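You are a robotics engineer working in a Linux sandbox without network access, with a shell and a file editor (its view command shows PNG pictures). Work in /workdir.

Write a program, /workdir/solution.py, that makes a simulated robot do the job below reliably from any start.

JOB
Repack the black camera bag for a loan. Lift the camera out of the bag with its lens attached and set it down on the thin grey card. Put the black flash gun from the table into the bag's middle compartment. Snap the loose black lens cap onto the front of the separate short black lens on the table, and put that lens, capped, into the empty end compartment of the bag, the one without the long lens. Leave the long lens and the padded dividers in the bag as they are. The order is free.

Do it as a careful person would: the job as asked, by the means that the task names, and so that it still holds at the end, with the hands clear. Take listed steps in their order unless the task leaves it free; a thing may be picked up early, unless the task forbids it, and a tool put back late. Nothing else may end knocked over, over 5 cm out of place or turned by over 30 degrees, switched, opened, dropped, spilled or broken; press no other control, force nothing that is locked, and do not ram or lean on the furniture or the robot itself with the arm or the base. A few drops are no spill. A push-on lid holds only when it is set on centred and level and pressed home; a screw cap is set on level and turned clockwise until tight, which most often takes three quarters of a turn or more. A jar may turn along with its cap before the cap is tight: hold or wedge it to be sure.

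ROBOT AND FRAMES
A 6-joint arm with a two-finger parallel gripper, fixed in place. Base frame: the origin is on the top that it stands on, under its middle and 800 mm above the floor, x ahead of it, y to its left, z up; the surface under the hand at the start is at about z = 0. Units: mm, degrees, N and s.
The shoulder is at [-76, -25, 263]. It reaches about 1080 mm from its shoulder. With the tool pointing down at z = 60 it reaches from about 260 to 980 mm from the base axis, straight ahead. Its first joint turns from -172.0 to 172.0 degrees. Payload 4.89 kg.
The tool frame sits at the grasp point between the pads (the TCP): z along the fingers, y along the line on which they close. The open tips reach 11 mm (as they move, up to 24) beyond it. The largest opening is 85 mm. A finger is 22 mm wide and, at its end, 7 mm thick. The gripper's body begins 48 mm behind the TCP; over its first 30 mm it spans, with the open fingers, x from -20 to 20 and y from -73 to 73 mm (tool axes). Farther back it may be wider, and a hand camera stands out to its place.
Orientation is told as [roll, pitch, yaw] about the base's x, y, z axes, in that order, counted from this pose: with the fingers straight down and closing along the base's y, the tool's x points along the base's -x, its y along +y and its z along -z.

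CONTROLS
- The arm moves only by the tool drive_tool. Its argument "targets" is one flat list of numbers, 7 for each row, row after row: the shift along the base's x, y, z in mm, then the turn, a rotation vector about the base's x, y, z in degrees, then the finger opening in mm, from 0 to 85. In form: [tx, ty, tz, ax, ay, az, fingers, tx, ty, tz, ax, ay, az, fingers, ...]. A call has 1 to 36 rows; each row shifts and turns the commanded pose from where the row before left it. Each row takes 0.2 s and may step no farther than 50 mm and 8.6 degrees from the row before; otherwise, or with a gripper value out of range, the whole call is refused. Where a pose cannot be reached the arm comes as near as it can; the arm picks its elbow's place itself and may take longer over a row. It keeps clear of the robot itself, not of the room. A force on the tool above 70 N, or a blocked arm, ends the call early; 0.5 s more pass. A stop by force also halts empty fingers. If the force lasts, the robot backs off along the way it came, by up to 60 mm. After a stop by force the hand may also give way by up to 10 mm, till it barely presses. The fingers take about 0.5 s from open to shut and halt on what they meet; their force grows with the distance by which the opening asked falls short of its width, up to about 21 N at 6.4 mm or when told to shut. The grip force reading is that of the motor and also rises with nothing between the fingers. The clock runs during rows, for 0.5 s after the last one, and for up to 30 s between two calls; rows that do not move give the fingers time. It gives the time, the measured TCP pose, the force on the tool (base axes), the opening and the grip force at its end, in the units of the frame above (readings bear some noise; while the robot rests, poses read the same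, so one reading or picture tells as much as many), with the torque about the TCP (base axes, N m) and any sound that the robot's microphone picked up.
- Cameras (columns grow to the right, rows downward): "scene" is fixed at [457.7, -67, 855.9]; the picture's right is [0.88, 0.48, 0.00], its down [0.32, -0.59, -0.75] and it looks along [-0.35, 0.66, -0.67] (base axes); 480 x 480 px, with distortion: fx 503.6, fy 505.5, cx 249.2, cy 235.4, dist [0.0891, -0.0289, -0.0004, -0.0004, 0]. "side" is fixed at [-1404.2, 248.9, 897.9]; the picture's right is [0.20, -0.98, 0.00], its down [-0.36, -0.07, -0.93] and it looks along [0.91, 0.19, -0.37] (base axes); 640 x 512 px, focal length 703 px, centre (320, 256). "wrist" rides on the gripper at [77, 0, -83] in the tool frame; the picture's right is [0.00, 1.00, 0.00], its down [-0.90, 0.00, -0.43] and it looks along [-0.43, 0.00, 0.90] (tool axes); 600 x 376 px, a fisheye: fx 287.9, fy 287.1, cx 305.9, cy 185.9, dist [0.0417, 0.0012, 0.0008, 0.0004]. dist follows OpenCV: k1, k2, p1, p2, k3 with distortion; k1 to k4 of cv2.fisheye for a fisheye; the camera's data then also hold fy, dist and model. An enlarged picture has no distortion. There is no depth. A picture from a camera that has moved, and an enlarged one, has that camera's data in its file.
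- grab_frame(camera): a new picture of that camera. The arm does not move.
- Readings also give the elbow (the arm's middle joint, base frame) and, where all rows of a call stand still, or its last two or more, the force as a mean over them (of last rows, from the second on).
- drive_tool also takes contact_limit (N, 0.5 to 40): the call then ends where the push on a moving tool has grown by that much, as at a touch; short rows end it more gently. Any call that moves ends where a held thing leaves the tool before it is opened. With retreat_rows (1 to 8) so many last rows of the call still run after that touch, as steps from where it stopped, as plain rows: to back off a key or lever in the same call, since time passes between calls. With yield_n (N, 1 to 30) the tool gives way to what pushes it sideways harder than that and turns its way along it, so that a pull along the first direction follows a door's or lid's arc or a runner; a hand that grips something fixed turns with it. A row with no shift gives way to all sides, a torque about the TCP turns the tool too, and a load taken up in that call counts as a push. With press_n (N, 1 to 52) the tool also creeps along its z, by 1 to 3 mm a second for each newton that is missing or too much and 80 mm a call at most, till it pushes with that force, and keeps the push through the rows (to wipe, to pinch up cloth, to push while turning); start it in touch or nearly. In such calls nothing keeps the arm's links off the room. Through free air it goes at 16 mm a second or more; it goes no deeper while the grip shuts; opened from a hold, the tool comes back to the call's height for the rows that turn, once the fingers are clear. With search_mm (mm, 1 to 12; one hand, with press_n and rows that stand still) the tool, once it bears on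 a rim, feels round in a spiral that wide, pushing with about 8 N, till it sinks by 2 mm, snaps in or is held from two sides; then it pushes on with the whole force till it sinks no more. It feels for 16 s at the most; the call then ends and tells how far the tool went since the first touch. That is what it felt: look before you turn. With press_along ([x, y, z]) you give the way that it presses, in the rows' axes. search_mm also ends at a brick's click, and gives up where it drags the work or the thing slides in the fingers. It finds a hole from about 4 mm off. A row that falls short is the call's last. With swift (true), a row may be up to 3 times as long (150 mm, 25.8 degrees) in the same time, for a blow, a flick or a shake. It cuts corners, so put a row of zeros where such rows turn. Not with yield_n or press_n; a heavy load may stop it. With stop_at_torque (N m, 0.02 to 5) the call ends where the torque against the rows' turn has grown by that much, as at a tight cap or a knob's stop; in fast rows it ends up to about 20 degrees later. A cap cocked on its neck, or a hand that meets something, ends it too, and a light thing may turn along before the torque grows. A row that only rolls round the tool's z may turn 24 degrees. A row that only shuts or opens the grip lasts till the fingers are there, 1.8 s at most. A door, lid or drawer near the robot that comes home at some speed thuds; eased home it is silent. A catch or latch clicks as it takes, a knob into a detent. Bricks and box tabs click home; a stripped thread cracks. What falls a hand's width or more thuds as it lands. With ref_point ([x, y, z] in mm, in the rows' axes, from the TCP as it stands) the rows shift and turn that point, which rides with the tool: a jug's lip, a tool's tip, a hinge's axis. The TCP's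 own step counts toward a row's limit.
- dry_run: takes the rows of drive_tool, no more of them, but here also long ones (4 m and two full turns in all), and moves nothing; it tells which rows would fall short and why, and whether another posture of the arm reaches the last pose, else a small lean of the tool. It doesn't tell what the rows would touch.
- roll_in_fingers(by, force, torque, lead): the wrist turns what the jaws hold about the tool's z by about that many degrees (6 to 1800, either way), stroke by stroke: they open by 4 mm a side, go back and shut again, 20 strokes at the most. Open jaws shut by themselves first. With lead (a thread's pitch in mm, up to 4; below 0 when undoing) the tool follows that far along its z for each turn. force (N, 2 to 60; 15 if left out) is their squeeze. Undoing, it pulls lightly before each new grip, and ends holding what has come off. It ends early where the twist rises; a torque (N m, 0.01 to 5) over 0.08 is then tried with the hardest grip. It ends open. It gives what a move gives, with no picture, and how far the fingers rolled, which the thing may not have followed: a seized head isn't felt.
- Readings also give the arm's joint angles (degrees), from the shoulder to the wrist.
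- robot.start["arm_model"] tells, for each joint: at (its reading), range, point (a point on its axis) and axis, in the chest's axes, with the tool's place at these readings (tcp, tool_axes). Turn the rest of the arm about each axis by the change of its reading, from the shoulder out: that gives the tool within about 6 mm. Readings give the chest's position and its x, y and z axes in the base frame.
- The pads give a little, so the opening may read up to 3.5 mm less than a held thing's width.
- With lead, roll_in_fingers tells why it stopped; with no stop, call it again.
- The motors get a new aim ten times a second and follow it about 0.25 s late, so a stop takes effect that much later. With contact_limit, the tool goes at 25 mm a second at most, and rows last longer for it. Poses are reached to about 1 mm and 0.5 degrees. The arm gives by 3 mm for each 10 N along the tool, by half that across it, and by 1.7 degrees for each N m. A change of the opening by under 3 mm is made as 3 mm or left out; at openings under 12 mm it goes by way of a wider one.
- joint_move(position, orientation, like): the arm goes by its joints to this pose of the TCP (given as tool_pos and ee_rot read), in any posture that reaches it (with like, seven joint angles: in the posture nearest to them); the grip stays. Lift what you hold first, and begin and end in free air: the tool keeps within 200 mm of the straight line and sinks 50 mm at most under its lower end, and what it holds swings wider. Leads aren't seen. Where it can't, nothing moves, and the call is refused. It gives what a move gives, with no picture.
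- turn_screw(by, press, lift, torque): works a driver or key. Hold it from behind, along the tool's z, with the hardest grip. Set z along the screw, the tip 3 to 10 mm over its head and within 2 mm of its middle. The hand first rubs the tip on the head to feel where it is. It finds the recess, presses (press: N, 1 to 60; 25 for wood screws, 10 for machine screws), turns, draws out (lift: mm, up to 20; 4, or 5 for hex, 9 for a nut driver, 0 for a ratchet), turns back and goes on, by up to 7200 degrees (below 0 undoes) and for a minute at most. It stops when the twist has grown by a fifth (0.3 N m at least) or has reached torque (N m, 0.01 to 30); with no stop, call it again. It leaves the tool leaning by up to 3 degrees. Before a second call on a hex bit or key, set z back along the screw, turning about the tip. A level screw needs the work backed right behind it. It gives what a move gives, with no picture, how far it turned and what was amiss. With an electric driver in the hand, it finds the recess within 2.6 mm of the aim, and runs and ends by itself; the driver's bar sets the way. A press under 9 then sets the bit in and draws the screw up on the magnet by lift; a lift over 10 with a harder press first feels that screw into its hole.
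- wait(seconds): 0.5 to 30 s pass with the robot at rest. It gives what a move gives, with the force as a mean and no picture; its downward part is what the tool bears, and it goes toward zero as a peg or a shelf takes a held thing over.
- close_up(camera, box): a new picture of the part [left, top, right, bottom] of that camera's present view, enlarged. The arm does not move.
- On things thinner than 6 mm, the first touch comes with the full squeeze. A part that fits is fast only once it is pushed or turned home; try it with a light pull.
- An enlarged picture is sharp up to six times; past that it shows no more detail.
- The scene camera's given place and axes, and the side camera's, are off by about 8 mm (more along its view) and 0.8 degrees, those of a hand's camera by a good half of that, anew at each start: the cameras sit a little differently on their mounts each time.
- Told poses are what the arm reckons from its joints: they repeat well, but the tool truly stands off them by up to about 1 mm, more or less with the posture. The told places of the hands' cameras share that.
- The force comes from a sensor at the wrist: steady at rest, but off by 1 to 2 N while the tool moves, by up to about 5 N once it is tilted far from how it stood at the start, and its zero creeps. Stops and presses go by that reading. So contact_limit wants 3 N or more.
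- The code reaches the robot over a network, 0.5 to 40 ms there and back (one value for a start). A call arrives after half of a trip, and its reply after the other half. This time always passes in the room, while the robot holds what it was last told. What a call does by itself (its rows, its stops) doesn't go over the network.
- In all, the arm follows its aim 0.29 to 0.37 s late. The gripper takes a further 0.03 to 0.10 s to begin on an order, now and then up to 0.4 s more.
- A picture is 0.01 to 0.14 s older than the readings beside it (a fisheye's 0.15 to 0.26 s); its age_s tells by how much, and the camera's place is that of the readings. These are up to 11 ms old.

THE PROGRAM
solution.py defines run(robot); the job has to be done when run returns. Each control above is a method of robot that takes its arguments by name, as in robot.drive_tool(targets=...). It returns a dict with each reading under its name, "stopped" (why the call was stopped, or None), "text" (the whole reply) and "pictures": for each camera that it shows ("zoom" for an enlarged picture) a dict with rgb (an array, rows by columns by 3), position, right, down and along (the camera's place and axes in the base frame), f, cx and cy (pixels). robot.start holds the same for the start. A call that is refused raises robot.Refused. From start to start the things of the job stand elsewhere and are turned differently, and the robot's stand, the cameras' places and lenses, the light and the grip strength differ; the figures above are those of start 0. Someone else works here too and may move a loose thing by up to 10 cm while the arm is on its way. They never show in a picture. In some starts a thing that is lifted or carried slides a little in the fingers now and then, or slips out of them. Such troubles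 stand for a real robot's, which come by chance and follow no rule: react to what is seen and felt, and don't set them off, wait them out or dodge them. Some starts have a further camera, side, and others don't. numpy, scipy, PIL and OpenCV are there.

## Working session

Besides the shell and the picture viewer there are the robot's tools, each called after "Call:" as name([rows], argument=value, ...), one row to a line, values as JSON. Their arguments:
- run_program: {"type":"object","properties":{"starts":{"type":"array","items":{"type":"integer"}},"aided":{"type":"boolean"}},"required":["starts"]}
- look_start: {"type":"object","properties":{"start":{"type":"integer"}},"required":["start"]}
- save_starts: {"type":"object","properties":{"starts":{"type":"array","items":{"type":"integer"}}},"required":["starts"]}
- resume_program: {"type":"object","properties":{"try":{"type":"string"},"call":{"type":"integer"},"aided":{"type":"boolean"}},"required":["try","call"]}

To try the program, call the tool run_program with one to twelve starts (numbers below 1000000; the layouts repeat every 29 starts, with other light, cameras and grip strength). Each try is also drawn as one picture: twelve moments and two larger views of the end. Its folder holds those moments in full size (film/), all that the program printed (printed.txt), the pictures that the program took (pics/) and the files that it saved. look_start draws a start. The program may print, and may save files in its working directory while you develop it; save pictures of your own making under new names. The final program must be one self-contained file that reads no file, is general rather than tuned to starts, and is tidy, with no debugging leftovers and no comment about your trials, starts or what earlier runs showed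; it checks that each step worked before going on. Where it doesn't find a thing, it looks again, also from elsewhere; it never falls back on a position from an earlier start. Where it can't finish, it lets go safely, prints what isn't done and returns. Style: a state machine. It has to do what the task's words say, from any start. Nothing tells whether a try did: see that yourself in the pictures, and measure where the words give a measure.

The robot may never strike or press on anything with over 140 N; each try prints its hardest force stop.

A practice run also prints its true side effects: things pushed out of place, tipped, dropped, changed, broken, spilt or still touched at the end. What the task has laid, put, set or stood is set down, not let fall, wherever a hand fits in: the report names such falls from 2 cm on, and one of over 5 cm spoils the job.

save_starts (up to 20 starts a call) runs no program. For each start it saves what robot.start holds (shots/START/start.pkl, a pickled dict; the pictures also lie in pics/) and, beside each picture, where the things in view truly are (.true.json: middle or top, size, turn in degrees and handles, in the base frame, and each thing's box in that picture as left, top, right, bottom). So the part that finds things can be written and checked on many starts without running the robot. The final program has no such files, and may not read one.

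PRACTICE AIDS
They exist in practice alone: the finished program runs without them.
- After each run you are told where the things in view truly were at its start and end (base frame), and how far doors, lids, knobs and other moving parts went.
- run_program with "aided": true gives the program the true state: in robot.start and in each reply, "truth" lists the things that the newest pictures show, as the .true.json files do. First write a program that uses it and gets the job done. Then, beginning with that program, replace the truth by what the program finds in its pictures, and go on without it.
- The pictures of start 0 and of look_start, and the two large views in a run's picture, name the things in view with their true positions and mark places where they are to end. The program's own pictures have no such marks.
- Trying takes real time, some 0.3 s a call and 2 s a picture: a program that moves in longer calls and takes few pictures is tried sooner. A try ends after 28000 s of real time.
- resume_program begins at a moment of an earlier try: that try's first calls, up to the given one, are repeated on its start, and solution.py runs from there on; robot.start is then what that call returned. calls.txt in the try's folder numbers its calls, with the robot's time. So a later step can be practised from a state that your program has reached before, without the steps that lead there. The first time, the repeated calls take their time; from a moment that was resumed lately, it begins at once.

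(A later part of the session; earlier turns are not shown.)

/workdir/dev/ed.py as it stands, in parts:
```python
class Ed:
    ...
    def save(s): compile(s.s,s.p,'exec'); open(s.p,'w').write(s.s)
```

Call:
run_program(starts=[3054,3055,3056,3057,3058,3059,3060,3061,3062,3063,3064,3065])

```text
start 3054: the program ran to its end; ended at 229 s after 124 calls; force stops 0; side effects: none; picture: runs/062_start3054/film.png
truly, at the start (base frame, mm): reflex camera middle [267.0, 805.0, 74.0], turned -139.0 degrees; grey card middle [28.0, 533.0, 1.0], turned 93.0 degrees; flash gun middle [2.0, 917.0, 30.0], turned -56.0 degrees; fixed telephoto lens middle [255.0, 361.0, 42.0], turned -108.0 degrees; zip pull middle [341.0, 593.0, 231.0], turned -84.0 degrees; zip pull middle [416.0, 641.0, 205.0], turned -70.0 degrees; zip pull middle [212.0, 620.0, 60.0], turned -169.0 degrees; card door middle [244.0, 797.0, 136.0], turned to -0.0 degrees (shut 0.0, open 120.0); battery door middle [268.0, 764.0, 115.0], turned to 0.0 degrees (shut 0.0, open 110.0); zip pull middle [290.0, 560.0, 49.0], turned -91.0 degrees; camera bag middle [335.0, 819.0, 138.0]; right padded divider middle [324.0, 758.0, 78.0], turned -90.0 degrees; tablet strap middle [422.0, 813.0, 196.0], its own corners [[389.0, 824.0, 128.0], [393.0, 779.0, 128.0], [449.0, 801.0, 259.0], [460.0, 842.0, 268.0]], 55% lying open; focus ring middle [255.0, 361.0, 51.0], turned to 0.0 degrees (shut 0.0, open 150.0)
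truly, at the end (base frame, mm): reflex camera middle [7.0, 529.0, 64.0], turned -170.0 degrees; grey card middle [28.0, 533.0, 1.0], turned 93.0 degrees; flash gun middle [315.0, 805.0, 41.0], turned 113.0 degrees; fixed telephoto lens middle [327.0, 691.0, 53.0], turned -100.0 degrees; tablet strap middle [422.0, 813.0, 196.0], its own corners [[389.0, 824.0, 127.0], [393.0, 779.0, 127.0], [450.0, 801.0, 259.0], [460.0, 842.0, 268.0]], 57% lying open; zip pull middle [341.0, 594.0, 230.0], turned -84.0 degrees; zip pull middle [416.0, 641.0, 205.0], turned -70.0 degrees; camera bag middle [335.0, 819.0, 138.0]; fifty-five millimetre lens cap middle [327.0, 691.0, 98.0], turned -81.0 degrees; right padded divider middle [324.0, 758.0, 77.0], turned -90.0 degrees; zip pull middle [350.0, 1008.0, 233.0], turned 81.0 degrees; flash battery door middle [328.0, 805.0, 72.0], turned to -0.0 degrees (shut 0.0, open 120.0); right divider tab middle [238.0, 752.0, 75.0], turned to -0.1 degrees (shut -70.0, open 70.0); focus ring middle [327.0, 691.0, 62.0], turned to 0.3 degrees (shut 0.0, open 150.0); right divider front hook tape middle [226.0, 755.0, 75.0], turned to 0.0 degrees (shut -25.0, open 25.0); left padded divider middle [320.0, 871.0, 77.0], turned -90.0 degrees
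truly, parts that move: card door turns from 0 (shut) to 120 (open) degrees: -0 at the start, -0 to -0 on the way, -0 at the end; battery door turns from 0 (shut) to 110 (open) degrees: 0 at the start, 0 to 0 on the way, 0 at the end; focus ring turns from 0 (shut) to 150 (open) degrees: 0 at the start, 0 to 0.3 on the way, 0.3 at the end; zoom ring turns from 0 (shut) to 70 (open) degrees: 0 at the start, 0 to 0 on the way, 0 at the end; zoom sleeve slides from 0 (shut) to -30 (open) mm: -0 at the start, -0.3 to -0 on the way, -0.3 at the end; mode dial turns from 0 (shut) to 180 (open) degrees: 0 at the start, 0 to 0 on the way, 0 at the end; right divider tab turns from -70 (shut) to 70 (open) degrees: 0 at the start, -0.3 to 0 on the way, -0.1 at the end; fixed telephoto aperture ring turns from 0 (shut) to 45 (open) degrees: 0 at the start, 0 to 0 on the way, 0 at the end
Setback in STOW_LENS: the short lens slipped out of the fingers
Setback in STOW_LENS: the short lens slipped out of the fingers
The bag is repacked.

start 3055: the program ran to its end; ended at 214 s after 112 calls; force stops 0; side effects: none; picture: runs/062_start3055/film.png
truly, at the start (base frame, mm): reflex camera middle [793.0, 416.0, 74.0], turned 176.0 degrees; grey card middle [310.0, 414.0, 1.0], turned -102.0 degrees; flash gun middle [685.0, 682.0, 30.0], turned -101.0 degrees; fixed telephoto lens middle [426.0, 169.0, 42.0], turned -152.0 degrees
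truly, at the end (base frame, mm): reflex camera middle [292.0, 418.0, 64.0], turned 177.0 degrees; grey card middle [310.0, 414.0, 1.0], turned -102.0 degrees; flash gun middle [852.0, 359.0, 41.0], turned 64.0 degrees; fixed telephoto lens middle [752.0, 290.0, 53.0], turned -144.0 degrees; tablet strap middle [908.0, 312.0, 196.0], its own corners [[894.0, 343.0, 127.0], [864.0, 309.0, 127.0], [919.0, 284.0, 259.0], [956.0, 306.0, 268.0]], 55% lying open; zip pull middle [696.0, 214.0, 230.0], turned -129.0 degrees; zip pull middle [783.0, 194.0, 205.0], turned -115.0 degrees; camera bag middle [851.0, 378.0, 138.0]; fifty-five millimetre lens cap middle [752.0, 290.0, 98.0], turned -127.0 degrees; right padded divider middle [801.0, 343.0, 77.0], turned -135.0 degrees; zip pull middle [996.0, 501.0, 233.0], turned 36.0 degrees; flash battery door middle [862.0, 350.0, 73.0], turned to -0.0 degrees (shut 0.0, open 120.0); right divider tab middle [736.0, 399.0, 75.0], turned to -0.0 degrees (shut -70.0, open 70.0); right divider front hook tape middle [729.0, 410.0, 75.0], turned to 0.0 degrees (shut -25.0, open 25.0); focus ring middle [752.0, 290.0, 62.0], turned to 0.5 degrees (shut 0.0, open 150.0); left padded divider middle [877.0, 425.0, 77.0], turned -135.0 degrees
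truly, parts that move: card door turns from 0 (shut) to 120 (open) degrees: -0 at the start, -0 to -0 on the way, -0 at the end; battery door turns from 0 (shut) to 110 (open) degrees: 0 at the start, 0 to 0 on the way, 0 at the end; zoom ring turns from 0 (shut) to 70 (open) degrees: 0 at the start, 0 to 0 on the way, 0 at the end; zoom sleeve slides from 0 (shut) to -30 (open) mm: -0 at the start, -0.3 to -0 on the way, -0.3 at the end; mode dial turns from 0 (shut) to 180 (open) degrees: 0 at the start, 0 to 0 on the way, 0 at the end; right divider tab turns from -70 (shut) to 70 (open) degrees: 0 at the start, -0.2 to 0 on the way, -0 at the end; focus ring turns from 0 (shut) to 150 (open) degrees: 0 at the start, 0 to 0.6 on the way, 0.5 at the end; fixed telephoto aperture ring turns from 0 (shut) to 45 (open) degrees: 0 at the start, 0 to 0 on the way, 0 at the end
Setback in STOW_LENS: the short lens slipped out of the fingers
The bag is repacked.

start 3056: the program ran to its end; ended at 221 s after 107 calls; force stops 0; side effects: none; picture: runs/062_start3056/film.png
truly, at the start (base frame, mm): reflex camera middle [793.0, 416.0, 74.0], turned 176.0 degrees; grey card middle [546.0, 553.0, 1.0], turned -48.0 degrees; flash gun middle [685.0, 682.0, 30.0], turned -101.0 degrees; fixed telephoto lens middle [483.0, 158.0, 42.0], turned 54.0 degrees; zip pull middle [696.0, 214.0, 231.0], turned -129.0 degrees; zip pull middle [783.0, 194.0, 205.0], turned -115.0 degrees; focus ring middle [483.0, 158.0, 51.0], turned to 0.0 degrees (shut 0.0, open 150.0); zip pull middle [637.0, 226.0, 49.0], turned -136.0 degrees; fixed telephoto aperture ring middle [483.0, 158.0, 13.0], turned to 0.0 degrees (shut 0.0, open 45.0); zip pull middle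 [624.0, 324.0, 60.0], turned 146.0 degrees
truly, at the end (base frame, mm): reflex camera middle [534.0, 541.0, 64.0], turned -130.0 degrees; grey card middle [546.0, 553.0, 1.0], turned -48.0 degrees; flash gun middle [854.0, 360.0, 41.0], turned 60.0 degrees; fixed telephoto lens middle [755.0, 293.0, 53.0], turned 56.0 degrees; tablet strap middle [908.0, 312.0, 196.0], its own corners [[893.0, 343.0, 127.0], [864.0, 309.0, 127.0], [919.0, 284.0, 259.0], [956.0, 306.0, 268.0]], 55% lying open; zip pull middle [696.0, 214.0, 230.0], turned -129.0 degrees; zip pull middle [783.0, 194.0, 205.0], turned -115.0 degrees; camera bag middle [851.0, 378.0, 138.0]; fifty-five millimetre lens cap middle [755.0, 293.0, 98.0], turned -133.0 degrees; right padded divider middle [801.0, 343.0, 77.0], turned -135.0 degrees; zip pull middle [996.0, 501.0, 233.0], turned 36.0 degrees; flash battery door middle [863.0, 351.0, 72.0], turned to -0.0 degrees (shut 0.0, open 120.0); right divider tab middle [736.0, 399.0, 75.0], turned to -0.1 degrees (shut -70.0, open 70.0); focus ring middle [755.0, 293.0, 62.0], turned to 0.0 degrees (shut 0.0, open 150.0); right divider front hook tape middle [729.0, 410.0, 75.0], turned to 0.1 degrees (shut -25.0, open 25.0); left padded divider middle [877.0, 425.0, 77.0], turned -135.0 degrees
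truly, parts that move: focus ring turns from 0 (shut) to 150 (open) degrees: 0 at the start, 0 to 0 on the way, 0 at the end; fixed telephoto aperture ring turns from 0 (shut) to 45 (open) degrees: 0 at the start, 0 to 0 on the way, 0 at the end; card door turns from 0 (shut) to 120 (open) degrees: -0 at the start, -0 to -0 on the way, -0 at the end; battery door turns from 0 (shut) to 110 (open) degrees: 0 at the start, 0 to 0 on the way, 0 at the end; right divider tab turns from -70 (shut) to 70 (open) degrees: 0 at the start, -1 to 0 on the way, -0.1 at the end; zoom ring turns from 0 (shut) to 70 (open) degrees: 0 at the start, 0 to 0.2 on the way, 0.2 at the end; mode dial turns from 0 (shut) to 180 (open) degrees: 0 at the start, 0 to 0 on the way, 0 at the end; zoom sleeve slides from 0 (shut) to -30 (open) mm: -0 at the start, -0.4 to -0 on the way, -0.4 at the end
Setback in LIFT_CAMERA: the camera slipped out of the fingers
The bag is repacked.

start 3057: the program ran to its end; ended at 187 s after 96 calls; force stops 0; side effects: none; picture: runs/062_start3057/film.png
truly, at the start (base frame, mm): reflex camera middle [267.0, 805.0, 74.0], turned -139.0 degrees; grey card middle [73.0, 566.0, 1.0], turned 2.0 degrees; flash gun middle [2.0, 917.0, 30.0], turned -56.0 degrees; fixed telephoto lens middle [221.0, 396.0, 42.0], turned -84.0 degrees; zip pull middle [341.0, 593.0, 231.0], turned -84.0 degrees; focus ring middle [221.0, 396.0, 51.0], turned to 0.0 degrees (shut 0.0, open 150.0); zip pull middle [416.0, 641.0, 205.0], turned -70.0 degrees
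truly, at the end (base frame, mm): reflex camera middle [73.0, 548.0, 64.0], turned -81.0 degrees; grey card middle [73.0, 566.0, 1.0], turned 2.0 degrees; flash gun middle [321.0, 805.0, 41.0], turned 113.0 degrees; fixed telephoto lens middle [324.0, 691.0, 53.0], turned -81.0 degrees; tablet strap middle [422.0, 813.0, 196.0], its own corners [[389.0, 824.0, 127.0], [393.0, 779.0, 127.0], [450.0, 801.0, 259.0], [460.0, 842.0, 268.0]], 57% lying open; zip pull middle [341.0, 594.0, 230.0], turned -84.0 degrees; zip pull middle [416.0, 641.0, 205.0], turned -70.0 degrees; camera bag middle [335.0, 819.0, 138.0]; fifty-five millimetre lens cap middle [324.0, 691.0, 98.0], turned -87.0 degrees; right padded divider middle [324.0, 758.0, 77.0], turned -90.0 degrees; zip pull middle [350.0, 1008.0, 233.0], turned 81.0 degrees; flash battery door middle [334.0, 805.0, 72.0], turned to -0.0 degrees (shut 0.0, open 120.0); right divider tab middle [238.0, 752.0, 75.0], turned to 0.1 degrees (shut -70.0, open 70.0); right divider front hook tape middle [226.0, 755.0, 75.0], turned to -0.1 degrees (shut -25.0, open 25.0); focus ring middle [324.0, 691.0, 62.0], turned to 0.0 degrees (shut 0.0, open 150.0); left padded divider middle [320.0, 871.0, 77.0], turned -90.0 degrees
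truly, parts that move: focus ring turns from 0 (shut) to 150 (open) degrees: 0 at the start, 0 to 0 on the way, 0 at the end; card door turns from 0 (shut) to 120 (open) degrees: -0 at the start, -0 to -0 on the way, -0 at the end; battery door turns from 0 (shut) to 110 (open) degrees: 0 at the start, 0 to 0 on the way, 0 at the end; zoom ring turns from 0 (shut) to 70 (open) degrees: 0 at the start, 0 to 0.1 on the way, 0.1 at the end; zoom sleeve slides from 0 (shut) to -30 (open) mm: -0 at the start, -0.3 to -0 on the way, -0.3 at the end; mode dial turns from 0 (shut) to 180 (open) degrees: 0 at the start, 0 to 0 on the way, 0 at the end; right divider tab turns from -70 (shut) to 70 (open) degrees: 0 at the start, -1.7 to 0.1 on the way, 0.1 at the end; fixed telephoto aperture ring turns from 0 (shut) to 45 (open) degrees: 0 at the start, 0 to 0 on the way, 0 at the end
The bag is repacked.

start 3058: the program ran to its end; ended at 199 s after 96 calls; force stops 0; side effects: none; picture: runs/062_start3058/film.png
truly, at the start (base frame, mm): reflex camera middle [267.0, 855.0, 74.0], turned -139.0 degrees; grey card middle [7.0, 612.0, 1.0], turned 63.0 degrees; flash gun middle [2.0, 967.0, 30.0], turned -56.0 degrees; fixed telephoto lens middle [257.0, 475.0, 42.0], turned 83.0 degrees; zip pull middle [341.0, 643.0, 231.0], turned -84.0 degrees; zip pull middle [416.0, 691.0, 205.0], turned -70.0 degrees; zip pull middle [212.0, 670.0, 60.0], turned -169.0 degrees; focus ring middle [257.0, 475.0, 51.0], turned to 0.0 degrees (shut 0.0, open 150.0); zip pull middle [290.0, 610.0, 49.0], turned -91.0 degrees
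truly, at the end (base frame, mm): reflex camera middle [21.0, 600.0, 64.0], turned -19.0 degrees; grey card middle [7.0, 612.0, 1.0], turned 63.0 degrees; flash gun middle [350.0, 857.0, 41.0], turned 107.0 degrees; fixed telephoto lens middle [327.0, 739.0, 53.0], turned 63.0 degrees; tablet strap middle [422.0, 863.0, 196.0], its own corners [[389.0, 874.0, 127.0], [393.0, 829.0, 127.0], [450.0, 851.0, 259.0], [460.0, 892.0, 268.0]], 57% lying open; zip pull middle [341.0, 644.0, 230.0], turned -84.0 degrees; zip pull middle [416.0, 691.0, 205.0], turned -70.0 degrees; camera bag middle [335.0, 869.0, 138.0]; fifty-five millimetre lens cap middle [327.0, 739.0, 98.0], turned -109.0 degrees; right padded divider middle [324.0, 808.0, 77.0], turned -90.0 degrees; zip pull middle [350.0, 1058.0, 233.0], turned 81.0 degrees; flash battery door middle [363.0, 857.0, 72.0], turned to -0.0 degrees (shut 0.0, open 120.0); right divider tab middle [238.0, 802.0, 75.0], turned to -0.0 degrees (shut -70.0, open 70.0); focus ring middle [327.0, 739.0, 62.0], turned to 0.9 degrees (shut 0.0, open 150.0); right divider front hook tape middle [226.0, 805.0, 75.0], turned to 0.0 degrees (shut -25.0, open 25.0); left padded divider middle [320.0, 921.0, 77.0], turned -90.0 degrees
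truly, parts that move: focus ring turns from 0 (shut) to 150 (open) degrees: 0 at the start, 0 to 0.9 on the way, 0.9 at the end; card door turns from 0 (shut) to 120 (open) degrees: -0 at the start, -0 to -0 on the way, -0 at the end; battery door turns from 0 (shut) to 110 (open) degrees: 0 at the start, 0 to 0 on the way, 0 at the end; camera power switch turns from 0 (shut) to 35 (open) degrees: 0 at the start, 0 to 0 on the way, 0 at the end; shutter button slides from 0 (shut) to 2 (open) mm: -0 at the start, -0 to -0 on the way, -0 at the end; mode dial turns from 0 (shut) to 180 (open) degrees: 0 at the start, 0 to 0 on the way, 0 at the end; right divider tab turns from -70 (shut) to 70 (open) degrees: 0 at the start, -0.5 to 0 on the way, -0 at the end; right divider front hook tape turns from -25 (shut) to 25 (open) degrees: -0 at the start, -0 to 0.5 on the way, 0 at the end
The bag is repacked.

start 3059: the program ran to its end; ended at 187 s after 94 calls; force stops 0; side effects: none; picture: runs/062_start3059/film.png
truly, at the start (base frame, mm): reflex camera middle [855.0, -267.0, 74.0], turned 131.0 degrees; grey card middle [714.0, 59.0, 1.0], turned -62.0 degrees; flash gun middle [967.0, -2.0, 30.0], turned -146.0 degrees; fixed telephoto lens middle [477.0, -251.0, 42.0], turned -81.0 degrees; right bag compartment top [717.0, -328.0, 12.0], turned 180.0 degrees; zip pull middle [644.0, -341.0, 231.0], turned -174.0 degrees
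truly, at the end (base frame, mm): reflex camera middle [698.0, 52.0, 64.0], turned -144.0 degrees; grey card middle [714.0, 59.0, 1.0], turned -61.0 degrees; flash gun middle [857.0, -348.0, 41.0], turned 22.0 degrees; fixed telephoto lens middle [741.0, -326.0, 53.0], turned -94.0 degrees; right bag compartment top [717.0, -328.0, 11.0], turned 180.0 degrees; tablet strap middle [863.0, -422.0, 196.0], its own corners [[874.0, -389.0, 127.0], [829.0, -393.0, 127.0], [851.0, -449.0, 259.0], [892.0, -460.0, 268.0]], 55% lying open; zip pull middle [644.0, -341.0, 230.0], turned -174.0 degrees; zip pull middle [691.0, -416.0, 205.0], turned -160.0 degrees; camera bag middle [869.0, -335.0, 138.0]; fifty-five millimetre lens cap middle [741.0, -326.0, 98.0], turned 165.0 degrees; right padded divider middle [808.0, -324.0, 77.0], turned 180.0 degrees; zip pull middle [1058.0, -350.0, 233.0], turned -9.0 degrees; flash battery door middle [857.0, -361.0, 72.0], turned to -0.0 degrees (shut 0.0, open 120.0); right divider tab middle [802.0, -238.0, 75.0], turned to 0.2 degrees (shut -70.0, open 70.0); right divider front hook tape middle [805.0, -226.0, 75.0], turned to -0.2 degrees (shut -25.0, open 25.0); focus ring middle [741.0, -326.0, 62.0], turned to 0.1 degrees (shut 0.0, open 150.0)
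truly, parts that move: card door turns from 0 (shut) to 120 (open) degrees: -0 at the start, -0 to -0 on the way, -0 at the end; battery door turns from 0 (shut) to 110 (open) degrees: 0 at the start, 0 to 0 on the way, 0 at the end; camera power switch turns from 0 (shut) to 35 (open) degrees: 0 at the start, 0 to 0 on the way, 0 at the end; mode dial turns from 0 (shut) to 180 (open) degrees: 0 at the start, 0 to 0 on the way, 0 at the end; right divider tab turns from -70 (shut) to 70 (open) degrees: 0 at the start, -3.1 to 0.2 on the way, 0.2 at the end; focus ring turns from 0 (shut) to 150 (open) degrees: 0 at the start, 0 to 0.1 on the way, 0.1 at the end; fixed telephoto aperture ring turns from 0 (shut) to 45 (open) degrees: 0 at the start, 0 to 0 on the way, 0 at the end; right divider front hook tape turns from -25 (shut) to 25 (open) degrees: -0 at the start, -0.2 to 2.5 on the way, -0.2 at the end
The bag is repacked.

start 3060: the program ran to its end; ended at 234 s after 126 calls; force stops 0; side effects: none; picture: runs/062_start3060/film.png
truly, at the start (base frame, mm): reflex camera middle [267.0, 805.0, 74.0], turned -139.0 degrees; grey card middle [-6.0, 631.0, 1.0], turned -42.0 degrees; flash gun middle [2.0, 917.0, 30.0], turned -56.0 degrees; fixed telephoto lens middle [244.0, 423.0, 42.0], turned 113.0 degrees; zip pull middle [341.0, 593.0, 231.0], turned -84.0 degrees
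truly, at the end (base frame, mm): reflex camera middle [-20.0, 617.0, 64.0], turned -125.0 degrees; grey card middle [-6.0, 631.0, 1.0], turned -42.0 degrees; flash gun middle [321.0, 804.0, 41.0], turned 121.0 degrees; fixed telephoto lens middle [326.0, 693.0, 53.0], turned 100.0 degrees; tablet strap middle [422.0, 813.0, 196.0], its own corners [[389.0, 824.0, 128.0], [393.0, 779.0, 128.0], [449.0, 801.0, 259.0], [460.0, 842.0, 268.0]], 55% lying open; zip pull middle [341.0, 594.0, 231.0], turned -84.0 degrees; zip pull middle [416.0, 641.0, 205.0], turned -70.0 degrees; camera bag middle [335.0, 819.0, 138.0]; fifty-five millimetre lens cap middle [326.0, 693.0, 98.0], turned -100.0 degrees; right padded divider middle [324.0, 758.0, 77.0], turned -90.0 degrees; zip pull middle [350.0, 1008.0, 234.0], turned 81.0 degrees; flash battery door middle [334.0, 805.0, 73.0], turned to -0.0 degrees (shut 0.0, open 120.0); right divider tab middle [238.0, 752.0, 75.0], turned to -0.2 degrees (shut -70.0, open 70.0); focus ring middle [326.0, 693.0, 62.0], turned to 0.0 degrees (shut 0.0, open 150.0); right divider front hook tape middle [226.0, 755.0, 75.0], turned to 0.2 degrees (shut -25.0, open 25.0); left padded divider middle [320.0, 871.0, 77.0], turned -90.0 degrees
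truly, parts that move: card door turns from 0 (shut) to 120 (open) degrees: -0 at the start, -0 to -0 on the way, -0 at the end; battery door turns from 0 (shut) to 110 (open) degrees: 0 at the start, 0 to 0 on the way, 0 at the end; zoom ring turns from 0 (shut) to 70 (open) degrees: 0 at the start, 0 to 0.1 on the way, 0.1 at the end; zoom sleeve slides from 0 (shut) to -30 (open) mm: -0 at the start, -0.3 to -0 on the way, -0.3 at the end; mode dial turns from 0 (shut) to 180 (open) degrees: 0 at the start, 0 to 0 on the way, 0 at the end; right divider tab turns from -70 (shut) to 70 (open) degrees: 0 at the start, -2.4 to 0 on the way, -0.2 at the end; focus ring turns from 0 (shut) to 150 (open) degrees: 0 at the start, 0 to 0 on the way, 0 at the end; fixed telephoto aperture ring turns from 0 (shut) to 45 (open) degrees: 0 at the start, 0 to 0 on the way, 0 at the end
Setback in SEAT_CAP: the lens cap slipped out of the fingers
Setback in SEAT_CAP: the lens cap slipped out of the fingers
The bag is repacked.

start 3061: the program ran to its end; ended at 198 s after 98 calls; force stops 0; side effects: none; picture: runs/062_start3061/film.png
truly, at the start (base frame, mm): reflex camera middle [267.0, 855.0, 74.0], turned -139.0 degrees; grey card middle [71.0, 724.0, 1.0], turned 48.0 degrees; flash gun middle [2.0, 967.0, 30.0], turned -56.0 degrees; fixed telephoto lens middle [262.0, 474.0, 42.0], turned 118.0 degrees
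truly, at the end (base frame, mm): reflex camera middle [84.0, 713.0, 64.0], turned -35.0 degrees; grey card middle [71.0, 724.0, 1.0], turned 48.0 degrees; flash gun middle [339.0, 857.0, 41.0], turned 109.0 degrees; fixed telephoto lens middle [327.0, 741.0, 53.0], turned 106.0 degrees; tablet strap middle [422.0, 863.0, 195.0], its own corners [[389.0, 874.0, 127.0], [393.0, 829.0, 127.0], [450.0, 851.0, 258.0], [460.0, 892.0, 268.0]], 55% lying open; zip pull middle [341.0, 644.0, 230.0], turned -84.0 degrees; zip pull middle [416.0, 691.0, 204.0], turned -70.0 degrees; camera bag middle [335.0, 869.0, 137.0]; fifty-five millimetre lens cap middle [327.0, 741.0, 97.0], turned -101.0 degrees; right padded divider middle [324.0, 808.0, 77.0], turned -90.0 degrees; zip pull middle [350.0, 1058.0, 233.0], turned 81.0 degrees; flash battery door middle [352.0, 858.0, 72.0], turned to -0.0 degrees (shut 0.0, open 120.0); right divider tab middle [238.0, 802.0, 75.0], turned to 0.1 degrees (shut -70.0, open 70.0); focus ring middle [327.0, 741.0, 62.0], turned to 0.2 degrees (shut 0.0, open 150.0); right divider front hook tape middle [226.0, 805.0, 75.0], turned to -0.1 degrees (shut -25.0, open 25.0); left padded divider middle [320.0, 921.0, 77.0], turned -90.0 degrees
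truly, parts that move: card door turns from 0 (shut) to 120 (open) degrees: -0 at the start, -0 to -0 on the way, -0 at the end; battery door turns from 0 (shut) to 110 (open) degrees: 0 at the start, 0 to 0 on the way, 0 at the end; camera power switch turns from 0 (shut) to 35 (open) degrees: 0 at the start, 0 to 0 on the way, 0 at the end; right divider tab turns from -70 (shut) to 70 (open) degrees: 0 at the start, -2.1 to 0.1 on the way, 0.1 at the end; zoom ring turns from 0 (shut) to 70 (open) degrees: 0 at the start, 0 to 0.1 on the way, 0.1 at the end; mode dial turns from 0 (shut) to 180 (open) degrees: 0 at the start, 0 to 0 on the way, 0 at the end; focus ring turns from 0 (shut) to 150 (open) degrees: 0 at the start, 0 to 0.2 on the way, 0.2 at the end; fixed telephoto aperture ring turns from 0 (shut) to 45 (open) degrees: 0 at the start, 0 to 0 on the way, 0 at the end
The bag is repacked.

start 3062: the program ran to its end; ended at 190 s after 94 calls; force stops 0; side effects: none; picture: runs/062_start3062/film.png
truly, at the start (base frame, mm): reflex camera middle [793.0, 416.0, 74.0], turned 176.0 degrees; grey card middle [450.0, 552.0, 1.0], turned 44.0 degrees; flash gun middle [685.0, 682.0, 30.0], turned -101.0 degrees; fixed telephoto lens middle [474.0, 163.0, 42.0], turned 154.0 degrees; zip pull middle [696.0, 214.0, 231.0], turned -129.0 degrees; zip pull middle [783.0, 194.0, 205.0], turned -115.0 degrees
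truly, at the end (base frame, mm): reflex camera middle [435.0, 562.0, 64.0], turned 157.0 degrees; grey card middle [450.0, 552.0, 1.0], turned 44.0 degrees; flash gun middle [844.0, 366.0, 41.0], turned 70.0 degrees; fixed telephoto lens middle [752.0, 292.0, 53.0], turned 158.0 degrees; tablet strap middle [908.0, 312.0, 196.0], its own corners [[893.0, 343.0, 127.0], [864.0, 309.0, 127.0], [919.0, 284.0, 259.0], [956.0, 306.0, 268.0]], 57% lying open; zip pull middle [696.0, 214.0, 230.0], turned -129.0 degrees; zip pull middle [783.0, 194.0, 205.0], turned -115.0 degrees; camera bag middle [851.0, 378.0, 138.0]; fifty-five millimetre lens cap middle [752.0, 292.0, 98.0], turned -131.0 degrees; right padded divider middle [801.0, 343.0, 77.0], turned -135.0 degrees; zip pull middle [996.0, 501.0, 233.0], turned 36.0 degrees; flash battery door middle [853.0, 357.0, 72.0], turned to -0.0 degrees (shut 0.0, open 120.0); right divider tab middle [736.0, 399.0, 75.0], turned to -0.0 degrees (shut -70.0, open 70.0); right divider front hook tape middle [729.0, 410.0, 75.0], turned to 0.0 degrees (shut -25.0, open 25.0); focus ring middle [752.0, 292.0, 62.0], turned to 0.5 degrees (shut 0.0, open 150.0); left padded divider middle [877.0, 425.0, 77.0], turned -135.0 degrees
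truly, parts that move: card door turns from 0 (shut) to 120 (open) degrees: -0 at the start, -0 to -0 on the way, -0 at the end; battery door turns from 0 (shut) to 110 (open) degrees: 0 at the start, 0 to 0 on the way, 0 at the end; camera power switch turns from 0 (shut) to 35 (open) degrees: 0 at the start, 0 to 0 on the way, 0 at the end; shutter button slides from 0 (shut) to 2 (open) mm: -0 at the start, -0 to -0 on the way, -0 at the end; mode dial turns from 0 (shut) to 180 (open) degrees: 0 at the start, 0 to 0 on the way, 0 at the end; right divider tab turns from -70 (shut) to 70 (open) degrees: 0 at the start, -0.6 to 0 on the way, -0 at the end; focus ring turns from 0 (shut) to 150 (open) degrees: 0 at the start, 0 to 0.5 on the way, 0.5 at the end; fixed telephoto aperture ring turns from 0 (shut) to 45 (open) degrees: 0 at the start, 0 to 0 on the way, 0 at the end
The bag is repacked.

start 3063: the program ran to its end; ended at 191 s after 98 calls; force stops 0; side effects: none; picture: runs/062_start3063/film.png
truly, at the start (base frame, mm): reflex camera middle [793.0, 416.0, 74.0], turned 176.0 degrees; grey card middle [392.0, 474.0, 1.0], turned 41.0 degrees; flash gun middle [685.0, 682.0, 30.0], turned -101.0 degrees; fixed telephoto lens middle [507.0, 144.0, 42.0], turned -1.0 degrees
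truly, at the end (base frame, mm): reflex camera middle [377.0, 483.0, 64.0], turned 153.0 degrees; grey card middle [392.0, 474.0, 1.0], turned 41.0 degrees; flash gun middle [854.0, 360.0, 41.0], turned 67.0 degrees; fixed telephoto lens middle [755.0, 293.0, 53.0], turned -14.0 degrees; tablet strap middle [908.0, 312.0, 196.0], its own corners [[894.0, 343.0, 127.0], [864.0, 309.0, 127.0], [919.0, 284.0, 259.0], [956.0, 306.0, 268.0]], 57% lying open; zip pull middle [696.0, 214.0, 230.0], turned -129.0 degrees; zip pull middle [783.0, 194.0, 205.0], turned -115.0 degrees; camera bag middle [851.0, 378.0, 138.0]; fifty-five millimetre lens cap middle [755.0, 293.0, 98.0], turned -147.0 degrees; right padded divider middle [801.0, 343.0, 77.0], turned -135.0 degrees; zip pull middle [996.0, 501.0, 233.0], turned 36.0 degrees; flash battery door middle [863.0, 351.0, 72.0], turned to -0.0 degrees (shut 0.0, open 120.0); right divider tab middle [736.0, 399.0, 75.0], turned to -0.0 degrees (shut -70.0, open 70.0); focus ring middle [755.0, 293.0, 62.0], turned to 0.0 degrees (shut 0.0, open 150.0); right divider front hook tape middle [729.0, 410.0, 75.0], turned to 0.0 degrees (shut -25.0, open 25.0); left padded divider middle [877.0, 425.0, 77.0], turned -135.0 degrees
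truly, parts that move: card door turns from 0 (shut) to 120 (open) degrees: -0 at the start, -0 to -0 on the way, -0 at the end; battery door turns from 0 (shut) to 110 (open) degrees: 0 at the start, 0 to 0 on the way, 0 at the end; right divider tab turns from -70 (shut) to 70 (open) degrees: 0 at the start, -0.8 to 0 on the way, -0 at the end; zoom ring turns from 0 (shut) to 70 (open) degrees: 0 at the start, 0 to 0.1 on the way, 0.1 at the end; mode dial turns from 0 (shut) to 180 (open) degrees: 0 at the start, 0 to 0 on the way, 0 at the end; focus ring turns from 0 (shut) to 150 (open) degrees: 0 at the start, 0 to 0 on the way, 0 at the end; fixed telephoto aperture ring turns from 0 (shut) to 45 (open) degrees: 0 at the start, 0 to 0 on the way, 0 at the end; battery door latch slides from 0 (shut) to 4 (open) mm: 0 at the start, 0 to 0 on the way, 0 at the end
The bag is repacked.

start 3064: the program ran to its end; ended at 189 s after 94 calls; force stops 0; side effects: none; picture: runs/062_start3064/film.png
truly, at the start (base frame, mm): reflex camera middle [267.0, 805.0, 74.0], turned -139.0 degrees; grey card middle [83.0, 755.0, 1.0], turned -100.0 degrees; flash gun middle [2.0, 917.0, 30.0], turned -56.0 degrees; fixed telephoto lens middle [231.0, 419.0, 42.0], turned 88.0 degrees; zip pull middle [341.0, 593.0, 231.0], turned -84.0 degrees; zip pull middle [416.0, 641.0, 205.0], turned -70.0 degrees; focus ring middle [231.0, 419.0, 51.0], turned to 0.0 degrees (shut 0.0, open 150.0); zip pull middle [290.0, 560.0, 49.0], turned -91.0 degrees; zip pull middle [212.0, 620.0, 60.0], turned -169.0 degrees
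truly, at the end (base frame, mm): reflex camera middle [87.0, 736.0, 64.0], turned -75.0 degrees; grey card middle [83.0, 755.0, 1.0], turned -100.0 degrees; flash gun middle [349.0, 809.0, 41.0], turned 105.0 degrees; fixed telephoto lens middle [327.0, 692.0, 53.0], turned 91.0 degrees; tablet strap middle [422.0, 813.0, 196.0], its own corners [[389.0, 824.0, 127.0], [393.0, 779.0, 127.0], [450.0, 801.0, 259.0], [460.0, 842.0, 268.0]], 57% lying open; zip pull middle [341.0, 594.0, 230.0], turned -84.0 degrees; zip pull middle [416.0, 641.0, 205.0], turned -70.0 degrees; camera bag middle [335.0, 819.0, 138.0]; fifty-five millimetre lens cap middle [327.0, 692.0, 98.0], turned -86.0 degrees; right padded divider middle [324.0, 758.0, 77.0], turned -90.0 degrees; zip pull middle [350.0, 1008.0, 233.0], turned 81.0 degrees; flash battery door middle [362.0, 809.0, 73.0], turned to -0.0 degrees (shut 0.0, open 120.0); right divider tab middle [238.0, 752.0, 75.0], turned to -0.1 degrees (shut -70.0, open 70.0); focus ring middle [327.0, 692.0, 62.0], turned to 0.0 degrees (shut 0.0, open 150.0); right divider front hook tape middle [226.0, 755.0, 75.0], turned to 0.1 degrees (shut -25.0, open 25.0); left padded divider middle [320.0, 871.0, 77.0], turned -90.0 degrees
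truly, parts that move: focus ring turns from 0 (shut) to 150 (open) degrees: 0 at the start, 0 to 0 on the way, 0 at the end; card door turns from 0 (shut) to 120 (open) degrees: -0 at the start, -0 to -0 on the way, -0 at the end; battery door turns from 0 (shut) to 110 (open) degrees: 0 at the start, 0 to 0 on the way, 0 at the end; right divider tab turns from -70 (shut) to 70 (open) degrees: 0 at the start, -0.8 to 0 on the way, -0.1 at the end; zoom ring turns from 0 (shut) to 70 (open) degrees: 0 at the start, 0 to 0 on the way, 0 at the end; mode dial turns from 0 (shut) to 180 (open) degrees: 0 at the start, 0 to 0 on the way, 0 at the end; fixed telephoto aperture ring turns from 0 (shut) to 45 (open) degrees: 0 at the start, 0 to 0 on the way, 0 at the end; battery door latch slides from 0 (shut) to 4 (open) mm: 0 at the start, 0 to 0 on the way, 0 at the end
The bag is repacked.

start 3065: the program ran to its end; ended at 191 s after 96 calls; force stops 0; side effects: none; picture: runs/062_start3065/film.png
truly, at the start (base frame, mm): reflex camera middle [793.0, 416.0, 74.0], turned 176.0 degrees; grey card middle [485.0, 597.0, 1.0], turned -37.0 degrees; flash gun middle [685.0, 682.0, 30.0], turned -101.0 degrees; fixed telephoto lens middle [480.0, 120.0, 42.0], turned 25.0 degrees
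truly, at the end (base frame, mm): reflex camera middle [476.0, 581.0, 64.0], turned -117.0 degrees; grey card middle [485.0, 597.0, 1.0], turned -37.0 degrees; flash gun middle [854.0, 360.0, 41.0], turned 63.0 degrees; fixed telephoto lens middle [754.0, 295.0, 53.0], turned 28.0 degrees; tablet strap middle [908.0, 312.0, 196.0], its own corners [[893.0, 343.0, 127.0], [864.0, 309.0, 127.0], [919.0, 284.0, 259.0], [956.0, 306.0, 268.0]], 57% lying open; zip pull middle [696.0, 214.0, 230.0], turned -129.0 degrees; zip pull middle [783.0, 194.0, 205.0], turned -115.0 degrees; camera bag middle [851.0, 378.0, 138.0]; fifty-five millimetre lens cap middle [754.0, 295.0, 98.0], turned -131.0 degrees; right padded divider middle [801.0, 343.0, 77.0], turned -135.0 degrees; zip pull middle [996.0, 501.0, 233.0], turned 36.0 degrees; flash battery door middle [863.0, 352.0, 72.0], turned to -0.0 degrees (shut 0.0, open 120.0); right divider tab middle [736.0, 399.0, 75.0], turned to -0.0 degrees (shut -70.0, open 70.0); focus ring middle [754.0, 295.0, 62.0], turned to 0.0 degrees (shut 0.0, open 150.0); right divider front hook tape middle [729.0, 410.0, 75.0], turned to 0.0 degrees (shut -25.0, open 25.0); left padded divider middle [877.0, 425.0, 77.0], turned -135.0 degrees
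truly, parts that move: card door turns from 0 (shut) to 120 (open) degrees: -0 at the start, -0 to -0 on the way, -0 at the end; battery door turns from 0 (shut) to 110 (open) degrees: 0 at the start, 0 to 0 on the way, 0 at the end; right divider tab turns from -70 (shut) to 70 (open) degrees: 0 at the start, -1 to 0 on the way, -0 at the end; zoom ring turns from 0 (shut) to 70 (open) degrees: 0 at the start, 0 to 0 on the way, 0 at the end; mode dial turns from 0 (shut) to 180 (open) degrees: 0 at the start, 0 to 0 on the way, 0 at the end; focus ring turns from 0 (shut) to 150 (open) degrees: 0 at the start, 0 to 0 on the way, 0 at the end; fixed telephoto aperture ring turns from 0 (shut) to 45 (open) degrees: 0 at the start, 0 to 0 on the way, 0 at the end; zoom sleeve slides from 0 (shut) to -30 (open) mm: -0 at the start, -0.3 to -0 on the way, -0.3 at the end
The bag is repacked.
```

```bash
cd /workdir && cp solution.py dev/good_062.py && cat > dev/ends.py <<'E'
import sys, glob
from PIL import Image, ImageDraw
runs=sorted(glob.glob(f'runs/{sys.argv[1]}_*'))
W=Image.new('RGB',(4*400,3*251))
for i,r in enumerate(runs):
    f=sorted(glob.glob(r+'/pics/*_wrist.png'))[-1]
    im=Image.open(f).convert('RGB').resize((400,251),Image.LANCZOS).point(lambda v:int(255*(v/255)**0.7))
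    ImageDraw.Draw(im).text((4,4),r[-4:],fill='yellow')
    W.paste(im,(400*(i%4),251*(i//4)))
W.save('pics/m.png')
E
python3 dev/ends.py 062
```

```text
(no output)
```

View /workdir/pics/m.png

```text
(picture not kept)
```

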